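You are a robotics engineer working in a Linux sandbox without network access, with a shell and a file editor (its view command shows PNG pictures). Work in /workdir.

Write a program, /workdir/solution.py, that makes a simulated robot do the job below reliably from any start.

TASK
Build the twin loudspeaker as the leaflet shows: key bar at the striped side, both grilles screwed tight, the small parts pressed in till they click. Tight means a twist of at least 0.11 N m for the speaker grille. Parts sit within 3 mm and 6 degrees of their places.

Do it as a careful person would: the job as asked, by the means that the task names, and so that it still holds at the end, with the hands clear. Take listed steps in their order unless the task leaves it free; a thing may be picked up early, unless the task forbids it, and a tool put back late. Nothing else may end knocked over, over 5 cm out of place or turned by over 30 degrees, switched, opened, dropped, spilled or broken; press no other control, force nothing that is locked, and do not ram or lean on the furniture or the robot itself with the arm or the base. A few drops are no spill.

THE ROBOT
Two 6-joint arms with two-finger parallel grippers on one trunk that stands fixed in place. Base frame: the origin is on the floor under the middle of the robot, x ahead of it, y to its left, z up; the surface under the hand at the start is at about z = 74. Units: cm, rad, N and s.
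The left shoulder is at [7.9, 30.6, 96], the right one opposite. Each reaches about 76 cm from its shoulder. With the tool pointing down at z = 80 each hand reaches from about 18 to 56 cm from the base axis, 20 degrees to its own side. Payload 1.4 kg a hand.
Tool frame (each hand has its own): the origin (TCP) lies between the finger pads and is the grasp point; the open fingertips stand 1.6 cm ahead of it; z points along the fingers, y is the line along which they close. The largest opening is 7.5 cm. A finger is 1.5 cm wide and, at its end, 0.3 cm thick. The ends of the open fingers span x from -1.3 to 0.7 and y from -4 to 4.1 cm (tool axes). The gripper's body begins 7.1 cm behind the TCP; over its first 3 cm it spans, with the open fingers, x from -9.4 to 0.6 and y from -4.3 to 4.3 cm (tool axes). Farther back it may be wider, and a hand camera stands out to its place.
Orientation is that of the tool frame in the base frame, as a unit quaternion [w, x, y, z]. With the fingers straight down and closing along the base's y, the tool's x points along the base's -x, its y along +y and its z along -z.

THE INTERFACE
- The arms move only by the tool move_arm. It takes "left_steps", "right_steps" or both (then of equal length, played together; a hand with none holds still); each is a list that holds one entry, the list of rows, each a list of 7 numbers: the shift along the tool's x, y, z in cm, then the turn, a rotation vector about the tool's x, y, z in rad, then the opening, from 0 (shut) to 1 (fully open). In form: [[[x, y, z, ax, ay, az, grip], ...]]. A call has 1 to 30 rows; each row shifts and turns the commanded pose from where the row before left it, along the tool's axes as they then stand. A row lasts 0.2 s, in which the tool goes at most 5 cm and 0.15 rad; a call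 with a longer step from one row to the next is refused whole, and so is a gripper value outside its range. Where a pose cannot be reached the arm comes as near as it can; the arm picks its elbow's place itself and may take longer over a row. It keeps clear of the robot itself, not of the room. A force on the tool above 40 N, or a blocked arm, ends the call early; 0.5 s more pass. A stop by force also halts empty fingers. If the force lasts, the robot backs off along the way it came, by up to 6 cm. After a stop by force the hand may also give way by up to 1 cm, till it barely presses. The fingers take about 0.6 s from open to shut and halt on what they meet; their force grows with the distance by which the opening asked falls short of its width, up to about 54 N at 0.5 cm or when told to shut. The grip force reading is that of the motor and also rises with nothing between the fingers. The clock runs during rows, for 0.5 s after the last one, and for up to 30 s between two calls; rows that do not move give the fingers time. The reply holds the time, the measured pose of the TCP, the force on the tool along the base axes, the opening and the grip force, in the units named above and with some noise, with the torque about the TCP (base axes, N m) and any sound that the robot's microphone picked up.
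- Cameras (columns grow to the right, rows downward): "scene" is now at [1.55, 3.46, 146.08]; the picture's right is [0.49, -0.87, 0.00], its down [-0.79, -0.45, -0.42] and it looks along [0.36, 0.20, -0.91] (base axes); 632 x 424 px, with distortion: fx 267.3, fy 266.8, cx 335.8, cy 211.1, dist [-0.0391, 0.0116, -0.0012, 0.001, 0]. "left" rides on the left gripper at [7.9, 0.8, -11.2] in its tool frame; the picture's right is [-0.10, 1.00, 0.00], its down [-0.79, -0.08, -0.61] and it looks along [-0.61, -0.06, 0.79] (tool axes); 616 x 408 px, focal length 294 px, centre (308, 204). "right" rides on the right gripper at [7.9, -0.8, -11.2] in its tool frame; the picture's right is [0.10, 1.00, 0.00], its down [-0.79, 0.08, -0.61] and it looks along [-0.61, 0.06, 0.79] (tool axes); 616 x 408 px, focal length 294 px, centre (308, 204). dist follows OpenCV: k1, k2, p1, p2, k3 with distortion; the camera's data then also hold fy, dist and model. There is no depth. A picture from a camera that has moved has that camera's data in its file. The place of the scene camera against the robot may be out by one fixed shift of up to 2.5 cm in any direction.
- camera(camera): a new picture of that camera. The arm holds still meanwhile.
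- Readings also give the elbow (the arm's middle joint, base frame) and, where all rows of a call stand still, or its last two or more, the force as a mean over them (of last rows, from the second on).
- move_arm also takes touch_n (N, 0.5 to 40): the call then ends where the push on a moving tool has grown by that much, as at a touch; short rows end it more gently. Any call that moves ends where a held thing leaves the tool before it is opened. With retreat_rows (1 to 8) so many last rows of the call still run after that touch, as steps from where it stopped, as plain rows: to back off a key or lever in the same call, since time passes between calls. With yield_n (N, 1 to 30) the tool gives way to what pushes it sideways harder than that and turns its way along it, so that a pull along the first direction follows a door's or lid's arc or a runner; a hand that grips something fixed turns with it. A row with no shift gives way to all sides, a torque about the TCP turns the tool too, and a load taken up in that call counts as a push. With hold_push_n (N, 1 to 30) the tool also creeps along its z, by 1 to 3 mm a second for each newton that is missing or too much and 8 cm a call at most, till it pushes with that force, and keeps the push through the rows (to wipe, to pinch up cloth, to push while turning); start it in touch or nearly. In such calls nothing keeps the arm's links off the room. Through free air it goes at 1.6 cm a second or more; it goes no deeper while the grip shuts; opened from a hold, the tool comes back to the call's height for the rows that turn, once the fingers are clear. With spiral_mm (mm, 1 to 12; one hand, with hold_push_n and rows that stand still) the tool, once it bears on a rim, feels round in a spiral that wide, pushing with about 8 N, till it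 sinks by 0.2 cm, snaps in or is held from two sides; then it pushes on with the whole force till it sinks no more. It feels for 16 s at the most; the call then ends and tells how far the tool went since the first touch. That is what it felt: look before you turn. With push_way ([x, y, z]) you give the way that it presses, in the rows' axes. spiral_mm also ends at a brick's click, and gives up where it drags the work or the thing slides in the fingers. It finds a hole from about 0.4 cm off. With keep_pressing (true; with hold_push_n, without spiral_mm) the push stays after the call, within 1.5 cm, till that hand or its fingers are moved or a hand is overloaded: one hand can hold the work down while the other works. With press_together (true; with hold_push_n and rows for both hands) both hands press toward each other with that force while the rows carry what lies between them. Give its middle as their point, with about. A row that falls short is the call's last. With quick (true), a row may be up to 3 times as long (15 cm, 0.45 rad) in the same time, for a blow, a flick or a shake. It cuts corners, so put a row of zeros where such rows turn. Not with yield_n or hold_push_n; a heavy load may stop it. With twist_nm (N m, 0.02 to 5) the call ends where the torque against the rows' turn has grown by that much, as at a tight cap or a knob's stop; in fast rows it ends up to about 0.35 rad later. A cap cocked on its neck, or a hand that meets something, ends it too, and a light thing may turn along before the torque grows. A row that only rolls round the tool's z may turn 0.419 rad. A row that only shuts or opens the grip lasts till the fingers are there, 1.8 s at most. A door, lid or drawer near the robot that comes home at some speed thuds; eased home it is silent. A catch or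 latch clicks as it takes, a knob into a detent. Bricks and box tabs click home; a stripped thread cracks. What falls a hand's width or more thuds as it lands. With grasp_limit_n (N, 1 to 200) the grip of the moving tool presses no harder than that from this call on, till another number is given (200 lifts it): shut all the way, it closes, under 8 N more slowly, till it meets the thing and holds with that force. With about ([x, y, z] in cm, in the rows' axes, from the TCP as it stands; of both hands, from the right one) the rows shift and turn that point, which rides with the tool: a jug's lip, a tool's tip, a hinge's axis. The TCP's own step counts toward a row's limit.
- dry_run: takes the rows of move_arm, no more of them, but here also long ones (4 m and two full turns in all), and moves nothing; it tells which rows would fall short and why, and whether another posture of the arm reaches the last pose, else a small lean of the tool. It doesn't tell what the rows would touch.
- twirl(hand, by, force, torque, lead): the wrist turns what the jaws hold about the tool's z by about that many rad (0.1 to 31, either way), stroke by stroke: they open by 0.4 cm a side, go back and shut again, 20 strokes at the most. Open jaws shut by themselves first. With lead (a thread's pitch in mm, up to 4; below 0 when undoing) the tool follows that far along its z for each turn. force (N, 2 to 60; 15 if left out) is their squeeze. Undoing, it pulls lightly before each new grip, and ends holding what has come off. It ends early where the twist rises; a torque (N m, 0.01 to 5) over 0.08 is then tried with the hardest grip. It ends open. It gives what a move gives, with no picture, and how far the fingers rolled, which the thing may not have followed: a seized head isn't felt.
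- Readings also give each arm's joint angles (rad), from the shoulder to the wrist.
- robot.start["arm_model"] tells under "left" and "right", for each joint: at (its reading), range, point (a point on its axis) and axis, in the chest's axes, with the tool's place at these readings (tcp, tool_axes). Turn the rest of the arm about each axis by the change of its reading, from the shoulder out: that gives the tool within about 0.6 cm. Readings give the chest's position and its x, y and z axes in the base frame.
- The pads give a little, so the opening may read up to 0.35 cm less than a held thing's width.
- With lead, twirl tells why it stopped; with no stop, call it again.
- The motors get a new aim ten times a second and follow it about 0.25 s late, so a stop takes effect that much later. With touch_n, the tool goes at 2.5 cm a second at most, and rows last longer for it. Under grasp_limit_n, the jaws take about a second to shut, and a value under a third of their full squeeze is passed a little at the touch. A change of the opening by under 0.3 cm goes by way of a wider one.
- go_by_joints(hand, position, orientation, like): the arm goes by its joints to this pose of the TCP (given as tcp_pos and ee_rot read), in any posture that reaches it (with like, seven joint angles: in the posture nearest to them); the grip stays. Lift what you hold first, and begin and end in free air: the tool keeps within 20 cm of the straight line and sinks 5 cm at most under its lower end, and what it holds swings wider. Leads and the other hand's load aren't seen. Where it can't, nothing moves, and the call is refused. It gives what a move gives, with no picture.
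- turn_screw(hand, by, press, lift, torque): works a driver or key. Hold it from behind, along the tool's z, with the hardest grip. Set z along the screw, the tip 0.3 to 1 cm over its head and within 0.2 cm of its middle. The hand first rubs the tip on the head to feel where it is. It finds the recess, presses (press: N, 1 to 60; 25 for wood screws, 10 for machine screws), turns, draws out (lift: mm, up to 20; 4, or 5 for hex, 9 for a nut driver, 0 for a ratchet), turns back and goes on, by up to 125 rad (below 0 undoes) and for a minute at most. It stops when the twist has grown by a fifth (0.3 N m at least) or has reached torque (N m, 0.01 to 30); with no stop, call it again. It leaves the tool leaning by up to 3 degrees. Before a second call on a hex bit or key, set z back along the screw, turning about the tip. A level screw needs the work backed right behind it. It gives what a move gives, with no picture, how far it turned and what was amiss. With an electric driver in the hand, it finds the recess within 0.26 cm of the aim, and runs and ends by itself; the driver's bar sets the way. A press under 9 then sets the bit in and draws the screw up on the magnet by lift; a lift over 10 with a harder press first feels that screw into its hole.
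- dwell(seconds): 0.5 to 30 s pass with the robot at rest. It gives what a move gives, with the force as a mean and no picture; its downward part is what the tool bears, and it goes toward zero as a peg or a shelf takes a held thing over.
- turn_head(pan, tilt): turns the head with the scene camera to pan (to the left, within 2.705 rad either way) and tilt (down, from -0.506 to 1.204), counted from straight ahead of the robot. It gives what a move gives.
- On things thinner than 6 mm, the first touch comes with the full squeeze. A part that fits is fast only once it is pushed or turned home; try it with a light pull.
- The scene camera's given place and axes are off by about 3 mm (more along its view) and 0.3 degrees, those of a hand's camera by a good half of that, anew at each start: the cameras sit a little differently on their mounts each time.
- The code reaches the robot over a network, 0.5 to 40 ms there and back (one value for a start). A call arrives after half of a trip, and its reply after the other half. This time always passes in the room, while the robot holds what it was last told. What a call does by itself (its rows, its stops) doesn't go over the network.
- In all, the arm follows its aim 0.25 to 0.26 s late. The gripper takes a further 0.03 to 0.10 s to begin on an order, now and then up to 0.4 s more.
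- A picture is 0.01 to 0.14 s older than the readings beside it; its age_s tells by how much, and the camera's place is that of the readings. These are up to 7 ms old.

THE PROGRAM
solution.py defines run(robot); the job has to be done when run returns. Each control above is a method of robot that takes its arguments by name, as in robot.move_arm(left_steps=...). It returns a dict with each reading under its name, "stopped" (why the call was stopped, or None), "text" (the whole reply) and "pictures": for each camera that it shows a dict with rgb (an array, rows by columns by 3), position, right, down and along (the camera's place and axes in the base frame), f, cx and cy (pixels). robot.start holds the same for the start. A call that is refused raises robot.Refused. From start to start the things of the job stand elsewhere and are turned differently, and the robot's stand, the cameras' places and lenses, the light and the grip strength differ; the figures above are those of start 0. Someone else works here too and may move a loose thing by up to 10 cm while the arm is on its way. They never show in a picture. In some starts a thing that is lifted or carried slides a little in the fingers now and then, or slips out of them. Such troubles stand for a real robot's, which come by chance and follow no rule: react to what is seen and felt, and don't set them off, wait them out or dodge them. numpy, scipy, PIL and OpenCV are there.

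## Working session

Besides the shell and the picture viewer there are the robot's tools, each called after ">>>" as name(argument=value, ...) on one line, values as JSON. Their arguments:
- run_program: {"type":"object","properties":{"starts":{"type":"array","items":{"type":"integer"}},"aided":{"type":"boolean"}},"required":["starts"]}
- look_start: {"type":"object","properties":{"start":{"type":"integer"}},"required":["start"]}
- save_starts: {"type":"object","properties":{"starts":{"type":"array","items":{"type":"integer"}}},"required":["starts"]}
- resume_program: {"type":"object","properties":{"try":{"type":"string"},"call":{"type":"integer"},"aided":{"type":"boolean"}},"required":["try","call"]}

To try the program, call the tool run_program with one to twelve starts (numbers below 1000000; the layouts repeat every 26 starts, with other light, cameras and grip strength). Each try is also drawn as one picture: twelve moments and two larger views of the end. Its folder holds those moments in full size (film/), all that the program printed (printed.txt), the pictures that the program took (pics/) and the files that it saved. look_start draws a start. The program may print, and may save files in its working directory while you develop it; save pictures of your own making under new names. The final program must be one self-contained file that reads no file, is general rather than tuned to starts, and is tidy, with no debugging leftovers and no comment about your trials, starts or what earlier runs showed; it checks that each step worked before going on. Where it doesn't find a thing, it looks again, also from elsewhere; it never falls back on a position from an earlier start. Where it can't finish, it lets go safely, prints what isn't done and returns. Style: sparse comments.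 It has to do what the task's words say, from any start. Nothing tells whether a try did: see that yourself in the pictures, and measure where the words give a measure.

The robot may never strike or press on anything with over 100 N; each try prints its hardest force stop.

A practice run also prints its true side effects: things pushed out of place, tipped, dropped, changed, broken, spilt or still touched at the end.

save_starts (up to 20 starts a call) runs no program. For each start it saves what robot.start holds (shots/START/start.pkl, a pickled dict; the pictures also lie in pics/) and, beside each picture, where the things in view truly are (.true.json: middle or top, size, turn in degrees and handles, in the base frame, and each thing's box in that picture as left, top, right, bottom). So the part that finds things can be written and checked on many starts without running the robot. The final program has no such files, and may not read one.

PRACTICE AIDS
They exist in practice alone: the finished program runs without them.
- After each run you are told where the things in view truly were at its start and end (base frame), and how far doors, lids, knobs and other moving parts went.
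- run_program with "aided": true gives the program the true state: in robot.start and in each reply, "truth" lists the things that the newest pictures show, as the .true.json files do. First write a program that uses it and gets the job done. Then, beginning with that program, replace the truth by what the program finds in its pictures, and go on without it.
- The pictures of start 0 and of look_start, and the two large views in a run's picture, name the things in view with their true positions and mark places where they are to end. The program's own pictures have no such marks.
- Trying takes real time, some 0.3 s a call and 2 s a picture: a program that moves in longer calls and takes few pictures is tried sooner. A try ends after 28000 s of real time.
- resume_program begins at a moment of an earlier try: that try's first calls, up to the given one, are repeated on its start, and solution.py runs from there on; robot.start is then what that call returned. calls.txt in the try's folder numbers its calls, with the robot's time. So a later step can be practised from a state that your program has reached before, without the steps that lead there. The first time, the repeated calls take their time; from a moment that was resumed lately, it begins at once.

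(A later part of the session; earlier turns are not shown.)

```bash
cd /workdir && cat src/m_job.py
```

```text
# ---------------------------------------------------------------- the job

FLOOR = 0.57


class Job(Handler):
    plan = ()

    def seats(self):
        """The leaflet's steps, one after the other."""
        case = self.named("case")[0]
        board, baffle = Seat("amplifier", case, (4.8, -1.4, 0.92), 0.76, 0.06), Seat("baffle", case, (0, 0, DECK), 0.6, 0.11)
        out = [Seat("pad", case, (x, 3.8, FLOOR), 0.76, 0.2) for x in (-5, 5)]
        out += [Seat("battery", case, (-4.8, -1.4, FLOOR), 0.8, 0.18), board,
                Seat("radio", board, (*SOCKET, 0.3), 0.53, 0.04, (1.38, 0)), baffle]
        out += [Seat("rivet", baffle, (*p, 0.55 - 1.355), 1.305, 0.06, (1.98, 0)) for p in POSTS]
        out += [Seat("driver", baffle, (*c, 0.5 - 2.31), 0.42, 0.11) for c in COLLARS]
        out += [Seat("grille", baffle, (*c, 0.92), 0.15, 0.1, thread=0.3) for c in COLLARS]
        out += [Seat("tube", baffle, (0, -0.5, 0.5 - 2.8), 2.8, 0.05, (3.4, 1.85)),
                Seat("tweeter", baffle, (0, 3.3, 0.5 - 1.11), 1.11, 0.05, (1.73, 1.85))]
        return out + [Seat(name, baffle, (KEYS[name], -3.8, 1.4 - 0.82), 0.82, 0.06, (2.15 if name == "knob" else 1.55, 0))
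                      for name in ("knob", "yellow", "white", "red")]

    def missing(self, names=KINDS):
        return [name for name in names if name != "leaflet" and len(self.named(name)) < KINDS[name].count]

    def sweep_table(self, names, least, region=True):
        """Look where the least has been seen so far, till nothing is missing or that is no longer worth it."""
        reach = np.min([norm(CELLS[:, :2] - shoulder(side)[:2]) for side in SIDES], 0)
        free, eyes = (self.inland(CELLS) > 1) & (reach < 79) & region, []
        for t in self.things:
            if t.name in LARGE:
                Q = t.pose.inv(CELLS)[:, :2]
                free &= ((Q < t.kind.hull.min(0)[:2] - 1) | (Q > t.kind.hull.max(0)[:2] + 1)).any(1)
        cells = CELLS[free]
        apart = norm(cells[:, None] - cells)
        while self.missing(names) and len(eyes) < 24:
            worth = self.unseen[free] * (2 + np.exp(-(apart / 9) ** 2) @ self.unseen[free]) ** 0.5
            if worth.max(initial=0) < least:
                return
            point = cells[np.argmax(worth - (0.01 * norm(cells - eyes[-1]) if eyes else 0))]
            say("search", self.missing(names), point, "%.2f" % worth.max())
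            view = self.look_at(point, 26, eyes)
            self.unseen[norm(CELLS - point) < 5] *= 0.4
            if view:
                eyes.append(view.cam.p)
                self.scan(view, 42)
                self.inspect()

    def doubt_surplus(self):
        for t in self.things:
            t.sure &= t.parent is not None or t.name in LARGE or len(self.named(t.name)) <= t.kind.count
        self.inspect(17)

    def search(self, names, spot=None, least=0.25):
        """Look in ever more places till none of these kinds is missing."""
        if spot is not None:
            self.unseen = np.maximum(self.unseen, 0.15 + np.exp(-(norm(CELLS - spot) / 11) ** 2))
            self.sweep_table(names, 1.0, norm(CELLS - spot) < 16)
        for pan in (0, 0.55, -0.55):
            if self.missing(names):
                self.survey(pan)
                self.inspect()
        self.doubt_surplus()
        self.sweep_table(names, least)

    def refind(self, thing):
        """Find a large thing again after it has moved."""
        for pan in (0, 0.4, -0.4):
            for arm in self.arms:
                self.park(arm)
            self.robot.turn_head(pan=pan, tilt=1.0)
            thing.attach(None)
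            thing.put(flat(*thing.pose.p[:2], thing.pose.yaw), 5.0, 0.3)
            if self.observe(self.head.view(), thing, 0.35).good:
                thing.stir(0.3, 0.02)
                view = self.look_at(thing.centre, 30, thing=thing)
                if view and self.observe(view, thing).good:
                    break
        thing.astray = False

    def put_away(self, arm):
        """Set down what the hand holds on a free spot."""
        thing, obstacles = arm.held, self.obstacles()
        arm.hold.tool = thing.local.inv
        for R in thing.kind.rests:
            for _, spot, yaw in self.spots(thing, [arm])[:30]:
                for turn in np.arange(6) * PI / 3 if yaw is None else (yaw,):
                    place = self.placing(arm.hold, thing.kind, thing.kind.resting(*spot, rz(turn) @ R), obstacles)
                    if place:
                        return self.set_down(arm, place)
        raise Trouble("no place to put the %s down" % thing.name)

    def recover(self, lost):
        """Get the hands free, and find out where a thing has got to."""
        for arm in self.arms:
            if arm in self.unparked:
                self.rise(arm, 3)
            if arm.held:
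                self.put_away(arm)
        if lost in self.things and lost.parent is not None:
            try:
                return self.locate(lost)
            except Lost as error:
                if error.args[0] is not lost:
                    raise
        if lost is not None and lost.name in LARGE:
            self.refind(lost)
        elif lost in self.things:
            self.forget(lost)
            self.search([lost.name], lost.centre)

    def attempt(self, step, *details):
        lost, failed = [], False
        for _ in range(12):
            try:
                while failed:
                    self.recover(lost[-1] if lost else None)
                    lost = lost[:-1]
                    failed = bool(lost)
                for thing in [t for t in self.things if t.astray and t.parent is None]:
                    self.refind(thing)
                return step(*details)
            except Lost as error:
                print("Looking for the %s again." % error.args[0].name)
                say(traceback.format_exc(-2), self.robot.n)
                lost, failed = lost + [error.args[0]] * (error.args[0] not in lost), True
            except Trouble as error:
                if "nowhere" in str(error): raise
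                print("Trying again: %s." % error)
                say(traceback.format_exc(-2), self.robot.n)
                failed = True
        raise Trouble("a step keeps failing")

    def shift(self, thing, grip, place):
        if grip is None:
            raise Trouble("no way to move the %s" % thing.name)
        say("shift", thing, grip.arm.side, "pitch %.0f" % np.degrees(pitch_of(thing.pose.R @ grip.tool.R)), place.pose.p, "tilt %.0f" % np.degrees(place.pose.tilt))
        self.pick(thing, grip)
        self.set_down(grip.arm, place)

    def bring_case(self):
        case = self.named("case")[0]
        here, inside = case.local, [seat for seat in self.plan if seat.on is case and self.named(seat.name)]
        for cost, pose, blocking in self.bench_spots(case)[:60]:
            case.local = pose
            handy = all(self.accessible(seat, self.obstacles(*self.named(seat.name), *blocking)) for seat in inside)
            case.local = here
            if not handy:
                continue
            if pose is here:
                return
            if self.choose(case, pose, obstacles=self.obstacles(case, *blocking))[1]:
                say("case to", pose.p, np.degrees(pose.yaw), blocking, "cost %.1f" % cost)
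                for thing in blocking:
                    self.shift(thing, *self.staging(thing, None, pose)[1:])
                return self.shift(case, *self.choose(case, pose)[1:])
        raise Trouble("no place for the case")

    def make_room(self, thing):
        """Have another look at a part that can't be gripped and at its neighbours, and move the nearest one away."""
        def neighbours():
            return sorted((t for t in self.things if t.name in SMALL and t.parent is None and norm(t.centre - spot) < 10),
                          key=lambda t: norm(t.centre - spot) - t.kind.radius)

        spot = thing.centre
        count = len(neighbours())
        for t in neighbours():
            t.sure = False
        self.inspect(19)
        if len(neighbours()) == count:
            for t in neighbours():
                grip, place = self.staging(t)[1:]
                if grip:
                    return self.shift(t, grip, place)

    def fetch(self, seat):
        """Pick up a part for a seat, by way of other spots if it is far off or lies badly. Tells the hand and the place."""
        for moves in range(4):
            for again in range(2):
                if all(t.fitted for t in self.named(seat.name)):
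                    self.unseen = np.maximum(self.unseen, 0.4 * again)
                    self.search([seat.name])
            loose = [t for t in self.named(seat.name) if not t.fitted]
            loose = [t for t in loose if t.parent is not None] or loose
            if not loose:
                raise Trouble("the %s is nowhere to be seen" % seat.name)
            cost, grip, place, thing = min([(*self.choose(t, seat.pose, seat.short, lean=seat.lean), t) for t in loose], key=lambda p: p[0])
            if cost > 3.5 + moves:
                detour = min([(*self.staging(t, seat), t) for t in loose], key=lambda p: p[0])
                if detour[0] + 1.5 < cost:
                    self.shift(detour[3], *detour[1:3])
                    continue
                if grip is None:
                    self.make_room(thing)
                    continue
            say("fit", thing, grip.arm.side, "pitch %.0f" % np.degrees(pitch_of(thing.pose.R @ grip.tool.R)), "cost %.1f short %.1f" % (cost, place.short))
            local = seat.host.pose.inv @ place.pose
            self.pick(thing, grip)
            place.pose = seat.host.pose @ local
            return grip.arm, place
        raise Trouble("no way to fit the " + seat.name)

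    def fit(self, seat):
        begun = [t for t in self.named(seat.name) if t.parent is seat.host and not t.fitted
                 and (t.turned > 0 if seat.thread else t.clicked or self.in_line(t, 0.6 * seat.depth * bool(seat.press)))]
        if begun:
            arm, thing = None, begun[0]
        else:
            arm, place = self.fetch(seat)
            thing = arm.held
            self.insert(arm, place, seat)
        self.make_fast(arm, thing, seat)
        thing.local = thing.home.shifted(-seat.thread * UP)
        self.belief.reset(thing.at, [0.6 * seat.play, 0.6 * seat.play, 0.03, 0.003, 0.003, 0.6 * seat.play / thing.kind.radius])
        thing.fitted, seat.thing = True, thing

    def get_bearings(self):
        """Find the large things and calibrate the arms on them. Tells whether they stood still meanwhile."""
        surveys = [self.survey(pan) for pan in (0, 0.4, -0.4) if self.missing(LARGE)]
        if not self.named("case") or not self.named("baffle"):
            return False
        large = [t for t in self.things if t.name in ("case", "baffle", "rack")]
        x, y = np.mean([t.centre[:2] for t in large], 0)
        self.robot.turn_head(pan=float(np.arctan2(y, x)), tilt=1.0)
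        before = self.head.view()
        where, good = self.taken(before, large, 2), all(self.calibrate(arm, 6) for arm in self.arms[::-1])
        for thing in large:
            eyes = []
            while good and thing.kind.period > PI and not thing.sure:
                view = len(eyes) < 5 and self.look_at(thing.centre, 25, eyes, thing)
                good = bool(view)
                if view:
                    eyes.append(view.cam.p)
                    self.see_large(view)
        for arm in self.arms:
            self.park(arm)
        self.head.place_camera(surveys[0])
        self.find_table(surveys[0])
        change = cv2.blur(self.head.view().soft - before.soft, (3, 3))[where]
        say("bearings", good, (np.abs(change - np.median(change, 0)).max(1) > 20).sum(), self.robot.n)
        return good and (np.abs(change - np.median(change, 0)).max(1) > 20).sum() < 40

    def get_ready(self):
        for arm in self.arms:
            arm.find_fingers(arm.view(self.robot.start["pictures"][arm.side]))
        blank = self.belief.x.copy(), self.belief.P.copy()
        for _ in range(4):
            self.belief.restart(*blank)
            if self.get_bearings():
                break
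        else:
            raise Trouble("the case and the baffle can't be made out")
        self.inspect()
        self.search(SMALL, least=1.9)
        self.plan, self.wary = self.seats(), True

    def build(self):
        self.get_ready()
        self.attempt(self.bring_case)
        for seat in self.plan:
            self.attempt(self.fit, seat)

    def finish(self):
        for arm in self.arms:
            try:
                if arm.held:
                    self.rise(arm, 3)
                    self.put_away(arm)
                self.park(arm)
            except (Trouble, Lost, self.robot.Refused) as error:
                print("The %s hand isn't clear: %s." % (arm.side, error))


def run(robot):
    job = Job(robot)
    try:
        job.build()
    except (Trouble, Lost, robot.Refused) as error:
        print("Stopped: %s." % error)
    job.finish()
    undone = [seat.name for seat in job.plan if seat.thing is None] if job.plan else ["all parts"]
    print("Not fitted: %s." % ", ".join(undone) if undone else "The loudspeaker is built.")
```

```bash
cd /workdir && cat src/k_plan.py
```

```text
# ---------------------------------------------------------------- choosing grips and places

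TURNS = (0, 0.3, -0.3, 0.6, -0.6, 0.9, -0.9, 1.2, -1.2, 1.5, -1.5, 1.85, -1.85)
PITCHES = (0.17, 0.0, 0.32, -0.2, 0.46, 0.58, 0.7, 0.8, 0.9, -0.4, -0.55)
FAR_PITCHES = (0.55, 0.7, 0.82, 0.9, *np.arange(0.95, 1.19, 0.025))


class Seat:
    """Where a part belongs on its host, how deep it goes in and how much play it has there.
    press, for a part that clicks in, is the height at which fingertips push it home and how far apart.
    thread is how much further down a part screws. The finer the fit, the less the hand should lean,
    since its camera can't tell distance."""

    def __init__(self, name, on, at, depth, play, press=None, thread=0.0):
        self.name, self.on, self.local = name, on, Pose(at)
        self.depth, self.play, self.press, self.thread, self.thing = depth, play, press, thread, None
        self.short = 0.45 * depth if press else 0.05 if thread else 0.6
        self.lean = 0.3 if play < 0.15 else 0.6

    @property
    def host(self):
        return self.on.thing if isinstance(self.on, Seat) else self.on

    @property
    def pose(self):
        return self.host.pose @ self.local


class Grip:
    """A way to hold a thing: the tool's pose and the middle of the grip, in the thing's frame.
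    In a rough one the thing may turn, so that only serves to bring it nearer."""

    def __init__(self, arm, tool, point, width, cost, rough=False):
        self.arm, self.tool, self.point, self.width, self.cost = arm, tool, np.array(point, float), width, cost
        self.strain, self.opening, self.rough = cost, None, rough


class Place:
    """Where a held thing is to go, how far short of it the fingers let it come, and how wide they may open there."""

    def __init__(self, pose, cost, short, opening):
        self.pose, self.cost, self.short, self.opening = pose, cost, short, opening


def heading(R):
    return np.arctan2(-R[0, 1], R[1, 1])


def pitch_of(R):
    return np.arctan2(-R[2, 0], -R[2, 2])


def way_out(R):
    """The steepest way along which open fingers slide off what lies between them."""
    return unit(UP - R[2, 1] * R[:, 1])


class Planner(Motion):
    @staticmethod
    def strain(arm, pose):
        """What it costs to work with the tool at this pose; infinite if it can't be done."""
        q = arm.joints(pose, 0.04)
        if q is None or arm.joints(pose.shifted(3 * UP), 0.01) is None:
            return np.inf
        margin = np.minimum(q - Q_LO, Q_HI - q)
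        pitch = pitch_of(pose.R)
        return 4 * np.maximum(0.2 - margin, 0).sum() + 2 * max(0.65 + BEND - q[2], 0) + 0.12 * abs(q[5]) \
            + 0.3 * abs(q[4] - PI / 2) + abs(pitch - 0.15) + 2 * max(pitch - 0.5, 0) + max(-pitch, 0)

    def hand_gap(self, arm, pose, width, obstacles, table=True):
        pts, room = arm.points(width)
        gap = self.clearance(pose(pts), room, obstacles, 1.5, False)
        return min(gap, (pose(pts)[:, 2] - room).min() - TABLE + 0.2) if table else gap

    def grips(self, thing):
        """All grips that an arm can reach, the best first. Whether they are free is left to vet."""
        pose, out = thing.pose, []
        for rank, (point, closing, width, reach) in enumerate(thing.kind.grips):
            spot, any_way = pose(point), closing is None and abs(pose.R[2, 2]) > 0.97
            for arm in self.arms:
                azimuth, far = bearing(arm, spot)
                if any_way:
                    ways = [rz(azimuth + turn)[:, 1] for turn in TURNS]
                else:
                    y = unit(np.cross(UP, pose.R[:, 2])) if closing is None else pose.R @ rz(closing)[:, 0]
                    ways = [y, -y] if abs(y[2]) < 0.75 else []
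                for y in ways * int(far < 73):
                    z = unit(y * y[2] - UP)
                    for pitch in PITCHES:
                        R = np.c_[np.cross(y, z), y, z] @ ry(-pitch)
                        tool = Pose(spot - R @ [0.05 + 0.25 * np.sin(pitch), 0, reach], R)
                        tool.p[2] += max(TABLE + 0.14 - tool(finger_points(width))[:, 2].min(), 0)
                        cost = self.strain(arm, tool) + 0.1 * rank + thing.kind.mass * 1.5 * norm((spot - thing.centre)[:2])
                        if cost < np.inf:
                            out.append(Grip(arm, pose.inv @ tool, point, width, cost))
        return sorted(out, key=lambda g: g.cost)

    def rough_grips(self, thing):
        """Grips at full stretch: the hand leans till its camera nearly meets the table, and rolls to lean further."""
        kind, pose, out = thing.kind, thing.pose, []
        P, spot, tip = pose(kind.filling()), pose(kind.grips[0][0]), np.array([0.05, 0, TIP])
        for arm in self.arms:
            azimuth, far = bearing(arm, spot)
            square = wrap(pose.yaw - azimuth, PI / 2)
            turns = square * np.array([0, 0.35, 0.7, 1, -0.4]) if kind.period or abs(pose.R[2, 2]) < 0.97 else [0]
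            pts, room = arm.points(kind.grips[0][2] + 1.2)
            for turn, roll, pitch in product(turns, (0, 0.3, -0.3, 0.55, 0.75)[:(far < 77) + 4 * (68 < far < 77)], FAR_PITCHES):
                R, ahead = stance(azimuth + turn, pitch) @ rz(-SIDES[arm.side] * roll), rz(azimuth + turn)[:, 0]
                lowest = TABLE + 0.03 - ((pts - tip) @ R[2] - np.maximum(room, 0.11)).min()
                for z in {max(lowest, z) for z in (TABLE, spot[2] - 0.5, spot[2]) if lowest < P[:, 2].max()}:
                    tools = [Pose(np.r_[spot[:2], z] + depth * ahead - R @ tip, R) for depth in np.arange(1.2, -kind.radius, -0.2)]
                    first = next((i for i, tool in enumerate(tools) if arm.joints(tool, 0.04) is not None), len(tools))
                    for tool in tools[first:max(first + 1, 4):3]:
                        grip = self.rough_grip(thing, arm, tool, P, ahead)
                        if grip:
                            grip.strain = grip.cost = grip.cost + 2 * abs(roll) + 0.6 * max(0.6 - (tool(tip) - spot) @ ahead, 0)
                            out.append(grip)
        return sorted(out, key=lambda g: g.cost)

    def rough_grip(self, thing, arm, tool, P, ahead):
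        """A grip is the safer, the less its width changes when the hand is a little off."""
        ends, across = pinch(tool.inv(P)), np.cross(UP, ahead)
        if ends is None:
            return None
        tool = tool.shifted(ends[:, 1].mean() * across / (across @ tool.R[:, 1]))
        Q, errors = tool.inv(P), np.array([-0.45 * ahead, 0.3 * ahead, 0.2 * UP, -0.2 * UP])
        ends, *others = [pinch(Q - off * [1, 0, 1]) for off in [np.zeros(3), *errors @ tool.R]]
        if any(e is None for e in [ends] + others) or not 0.3 < ends[0, 1] - ends[1, 1] < OPEN - 0.6:
            return None
        width, middle = ends[0, 1] - ends[1, 1], tool(ends.mean(0))
        risk = (np.abs(np.array(others) - ends)[..., 1].sum(1) / norm(errors)).sum() + max(norm((ends[0] - ends[1])[::2]) / width - 0.2, 0)
        cost = self.strain(arm, tool) + 0.7 + 4 * risk + thing.kind.mass * 1.5 * norm((middle - thing.centre)[:2])
        return Grip(arm, thing.pose.inv @ tool, thing.pose.inv(middle), width, cost, True) if cost < np.inf else None

    def vet(self, thing, grip, obstacles):
        """Find how wide the fingers may open on their way to a grip."""
        for rise in np.arange(0, 0.4 if thing.parent is None else 0.6, 0.05):
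            lifted = grip.tool.shifted(rise * thing.pose.R[2])
            if thing.shape.distance(lifted(finger_points(grip.width + 0.5))).min() > 0.1 and (
                    thing.parent is None or self.hand_gap(grip.arm, thing.pose @ lifted, grip.width + 0.4, obstacles) > 0.2):
                break
        else:
            return False
        arm, tool = grip.arm, thing.pose @ lifted
        up = way_out(tool.R)
        for penalty, extra in ((0, 1.8), (0.2, 1.2), (0.7, 0.7), (1.5, 0.4)):
            opening = min(grip.width + extra, OPEN)
            gap = min(self.hand_gap(arm, tool.shifted(h * up), w, obstacles)
                      for h, w in ((0, opening), (0, grip.width), (1.5, opening), (3, opening)))
            swept = np.concatenate([tool.shifted(h * up)(finger_points(opening)) for h in (0, 0.6, 1.3, 2)])
            if gap > 0.2 and thing.shape.distance(thing.pose.inv(swept)).min() > 0.09:
                view = max(self.hiding(tool.shifted(h * up)(arm.mount.p), thing.centre, thing) for h in (1, 3))
                grip.tool, grip.opening = lifted, opening
                grip.cost += penalty + 2 * max(0.3 - gap, 0) + 3 * view + max(0.8 - opening + grip.width, 0)
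                grip.cost += 1.5 * sum(a is arm and norm(tool.minus(p) * [1, 1, 1, 6, 6, 6]) < 2.2 for a, p in self.failed_grips)
                return view < 1.5
        return False

    def place(self, grip, pose, obstacles, short=0.0, limit=np.inf):
        """Whether the grip can bring its thing to within short above this pose."""
        arm, tool = grip.arm, pose @ grip.tool
        if limit <= 0 or not -0.7 < pitch_of(tool.R) < 1.2 or abs(tool.R[2, 1]) > 0.75:
            return None
        cost = self.strain(arm, tool) + 2 * abs(tool.R[2, 1])
        if TRUNK.hides(pose.p + circle(0, 0, 1, 0, 4), tool(arm.mount.p), 0.4).any():
            return None
        rise = 0.0
        while rise <= short and cost + rise < limit:
            gap = self.hand_gap(arm, tool.shifted(rise * UP), grip.width, obstacles)
            for penalty, extra in ((0, 1.0), (0.4, 0.5)) * int(gap > 0.04):
                opening = min(grip.width + extra, OPEN)
                if all(self.hand_gap(arm, tool.shifted((rise + h) * UP), opening, obstacles) > (0.12 if h else 0.04) for h in (0, 0.5, 2)):
                    beside = self.hand_gap(arm, tool.shifted((rise + 0.5) * UP), grip.width, obstacles)
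                    return Place(pose, cost + penalty + rise + 6 * max(0.3 - beside, 0), rise, opening)
            rise += max(0.06, 0.05 - gap)
        return None

    def placing(self, grip, kind, pose, obstacles, short=0.1, limit=np.inf):
        """The best place among those that the thing's symmetry makes alike, or None."""
        y = grip.tool.R[:, 1]
        if kind.period:
            turns = np.arange(0, 6.28, kind.period)
        elif abs(pose.R[2, 2]) > 0.97:
            turns = (bearing(grip.arm, pose.p)[0] - heading(pose.R @ grip.tool.R) + np.array(TURNS)) * np.sign(pose.R[2, 2])
        else:
            turns = np.arctan2(pose.R[2, 1], pose.R[2, 0]) - np.arctan2(y[1], y[0]) + np.array([PI / 2, -PI / 2])
        best = None
        for turn in turns:
            found = self.place(grip, pose @ Pose(R=rz(turn)), obstacles, short, limit)
            if found and found.cost < limit:
                best, limit = found, found.cost
        return best

    def offers(self, thing, obstacles, rough=False):
        """The free grips, about the best first, without those that a round thing makes alike."""
        given = []
        for grip in self.rough_grips(thing) if rough else self.grips(thing):
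            key = grip.arm, round(pitch_of(thing.pose.R @ grip.tool.R), 2), round(grip.point[2], 1)
            if given.count(key) < 3 and self.vet(thing, grip, obstacles):
                if not thing.kind.period and abs(thing.pose.R[2, 2]) > 0.97:
                    given += [key] * (3 if grip.cost < grip.strain + 0.1 else 1)
                given += [key] * int(grip.strain > 3)
                yield grip

    def choose(self, thing, pose, short=0.1, offers=None, obstacles=None, lean=np.inf):
        """The cheapest way to bring a thing to a pose in one move: cost, grip and place."""
        obstacles, best = obstacles or self.obstacles(thing), (np.inf, None, None)
        for grip in offers or self.offers(thing, obstacles):
            if grip.strain > best[0]:
                break
            cost = grip.cost + 0.2 * (grip.arm not in self.unparked) + 20 * max(pitch_of(grip.tool.R) - lean, 0)
            place = self.placing(grip, thing.kind, pose, obstacles, short, best[0] - cost)
            if place:
                best = cost + place.cost, grip, place
        return best

    def room_at(self, points, but, keep_off=None):
        """How far each point of the table is from everything on it, and from the case if it stood at keep_off."""
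        P = np.c_[points, np.full(len(points), TABLE + 0.3)]
        out = np.minimum(self.inland(P), P[:, 0] - 19)
        if keep_off is not None:
            out = np.minimum(out, norm(np.maximum(np.abs(keep_off.inv(P)[:, :2]) - [11.3, 5.8], 0)) - 0.7)
        for t in self.things:
            if t is not but and t.parent is None:
                lo, hi, Q = t.kind.hull.min(0)[:2], t.kind.hull.max(0)[:2], t.pose.inv(P)[:, :2]
                gap = norm(Q - np.clip(Q, lo, hi)) if t.name in LARGE else norm((P - t.centre)[:, :2]) - t.kind.radius
                out = np.minimum(out, gap - 1.0 * (t.name in ("case", "leaflet")))
        return out

    def spots(self, thing, toward, keep_off=None):
        """Free spots of the table within easy reach as cost, place and turn (None for any), the best first."""
        grid = np.stack(np.meshgrid(np.arange(26, 58, 2.0), np.arange(-56, 57, 2.0)), -1).reshape(-1, 2)
        far = np.array([norm(grid - shoulder(arm.side)[:2]) for arm in toward]).min(0)
        grid, far = grid[(far < 56) & (far > 24)], far[(far < 56) & (far > 24)]
        cost = 0.12 * np.maximum(far - 43, 0) + 0.1 * np.maximum(30 - far, 0) + 0.02 * norm(grid - thing.centre[:2])
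        if thing.name in SMALL:
            room = self.room_at(grid, thing, keep_off) - thing.kind.radius
            out = [(c + 0.25 * max(5.5 - r, 0), p, None) for c, p, r in zip(cost, grid, room) if r > 1.5]
        else:
            plan = np.array([(x, y, 0) for x in np.linspace(-11, 11, 11) for y in np.linspace(-5.5, 5.5, 6)])
            out = []
            for yaw in np.arange(12) * PI / 12:
                room = self.room_at((grid[:, None] + (plan @ rz(yaw).T)[:, :2]).reshape(-1, 2), thing, keep_off)
                out += [(c + 0.5 * max(3 - r, 0), p, yaw) for c, p, r in zip(cost, grid, room.reshape(len(grid), -1).min(1)) if r > 1.0]
        return sorted(out, key=lambda o: o[0])

    def staging(self, thing, seat=None, keep_off=None):
        """The cheapest way to put a thing down elsewhere, from where it goes well to its seat: cost, grip and place."""
        kind, here, obstacles = thing.kind, thing.local, self.obstacles(thing)
        offers = list(self.offers(thing, obstacles))
        if thing.parent is None and all(grip.cost > 2.5 for grip in offers):
            offers = sorted([*offers, *islice(self.offers(thing, obstacles, True), 10)], key=lambda g: g.strain)
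        toward = [min(self.arms, key=lambda a: bearing(a, seat.pose.p)[1])] if seat else self.arms
        spots, options = [], []
        for cost, spot, yaw in self.spots(thing, toward, keep_off) + self.spots(thing, self.arms, keep_off):
            reached = any(bearing(arm, np.r_[spot, 0])[1] < 60 for arm in {g.arm for g in offers})
            if reached and len(spots) < 6 and all(norm(spot - p) > 9 or yaw != y for _, p, y in spots):
                spots.append((cost, spot, yaw))
        for cost, spot, yaw in spots * bool(offers):
            for R in kind.rests[:1] if here.tilt < 0.1 else kind.rests + kind.leans * int(here.tilt > 2):
                level = abs(R[2, 2]) > 0.999
                for turn in np.arange(0, kind.period + 0.01 if level else 6.28, PI / 6) if yaw is None else (yaw, yaw + PI):
                    pose = kind.resting(*spot, rz(turn) @ R)
                    first, grip, place = self.choose(thing, pose, 0.1, offers, obstacles)
                    if grip and (norm(pose.p - here.p) > 5 or norm(place.pose.minus(here)[3:]) > 0.4):
                        options.append((first + cost, grip, place))
        best = np.inf, None, None
        for cost, grip, place in sorted(options, key=lambda o: o[0])[:40]:
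            if cost + 0.5 < best[0]:
                thing.local = place.pose
                onward = self.choose(thing, seat.pose, seat.short, lean=seat.lean)[0] if seat else np.inf
                thing.local = here
                best = min(best, (cost + min(onward, 7 * bool(seat) + 4 * place.pose.tilt), grip, place), key=lambda o: o[0])
        return best

    def accessible(self, seat, obstacles):
        """Whether some grip leaves room for the hand at a seat."""
        thing = self.named(seat.name)[0]
        here, thing.local = thing.local, seat.pose
        grips, thing.local = self.grips(thing), here
        high = seat.pose.shifted(seat.short * UP)
        return any(self.hand_gap(g.arm, high @ g.tool, g.width + 1, obstacles) > 0.2 for g in grips if g.cost < 1.3)

    def bench_spots(self, case):
        """Poses for the case in good reach of the arms, with what stands in their way, the best first."""
        out, pose = [], case.local
        others = [t for t in self.things if t is not case and t.parent is None]
        skins = [t.pose(t.kind.skin if t.name in LARGE else t.kind.centre[None]) for t in others]
        marks = np.array([(*p, 0) for p in COLLARS + POSTS])
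        corners = np.array([(x, y, 0) for x in (-11.3, 11.3) for y in (-5.8, 5.8)])
        bases = np.array([shoulder(side)[:2] for side in SIDES])
        P = np.concatenate(skins)
        starts = np.cumsum([0] + [len(s) for s in skins])[:-1]
        size = np.array([0 if t.name in LARGE else t.kind.radius for t in others])
        fixed = np.array([t.name in ("rack", "leaflet") for t in others])
        dear = np.array([9.0 if t.name == "baffle" else 4.0 if t.kind.size < 3.5 else 2.5 for t in others])
        poses = [flat(x, y, pose.yaw + turn) for x in np.arange(24, 48, 2.0) for y in np.arange(-24, 25, 2.0)
                 for turn in np.radians(np.arange(-90, 91, 15))]
        for at in poses + [pose]:
            far = norm(at(marks)[:, None, :2] - bases)
            if far[:2].min(1).max() > 45.5 or far.min() < 24 or self.inland(at(corners)).min() < 0.5 or at(corners)[:, 0].min() < 19:
                continue
            gap = np.minimum.reduceat(norm(np.maximum(np.abs(at.inv(P)[:, :2]) - [11.3, 5.8], 0)), starts) - size
            blocked = (gap < 1.2) & (at is not pose)
            if not (blocked & fixed).any():
                cost = dear[blocked].sum() + 0.6 * (np.maximum(3.5 - gap, 0) * ~blocked * ~fixed).sum() \
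                    + 0.2 * np.maximum(far.max(0) - 48, 0).sum() + 1.5 * (at is not pose) + 0.5 * abs(wrap(at.yaw - pose.yaw)) \
                    + 0.5 * max(far[:2].min(1).max() - 42, 0) + 0.3 * max(23 - at(corners)[:, 0].min(), 0)
                out.append((cost, at, [t for t, b in zip(others, blocked) if b]))
        return sorted(out, key=lambda o: o[0])
```

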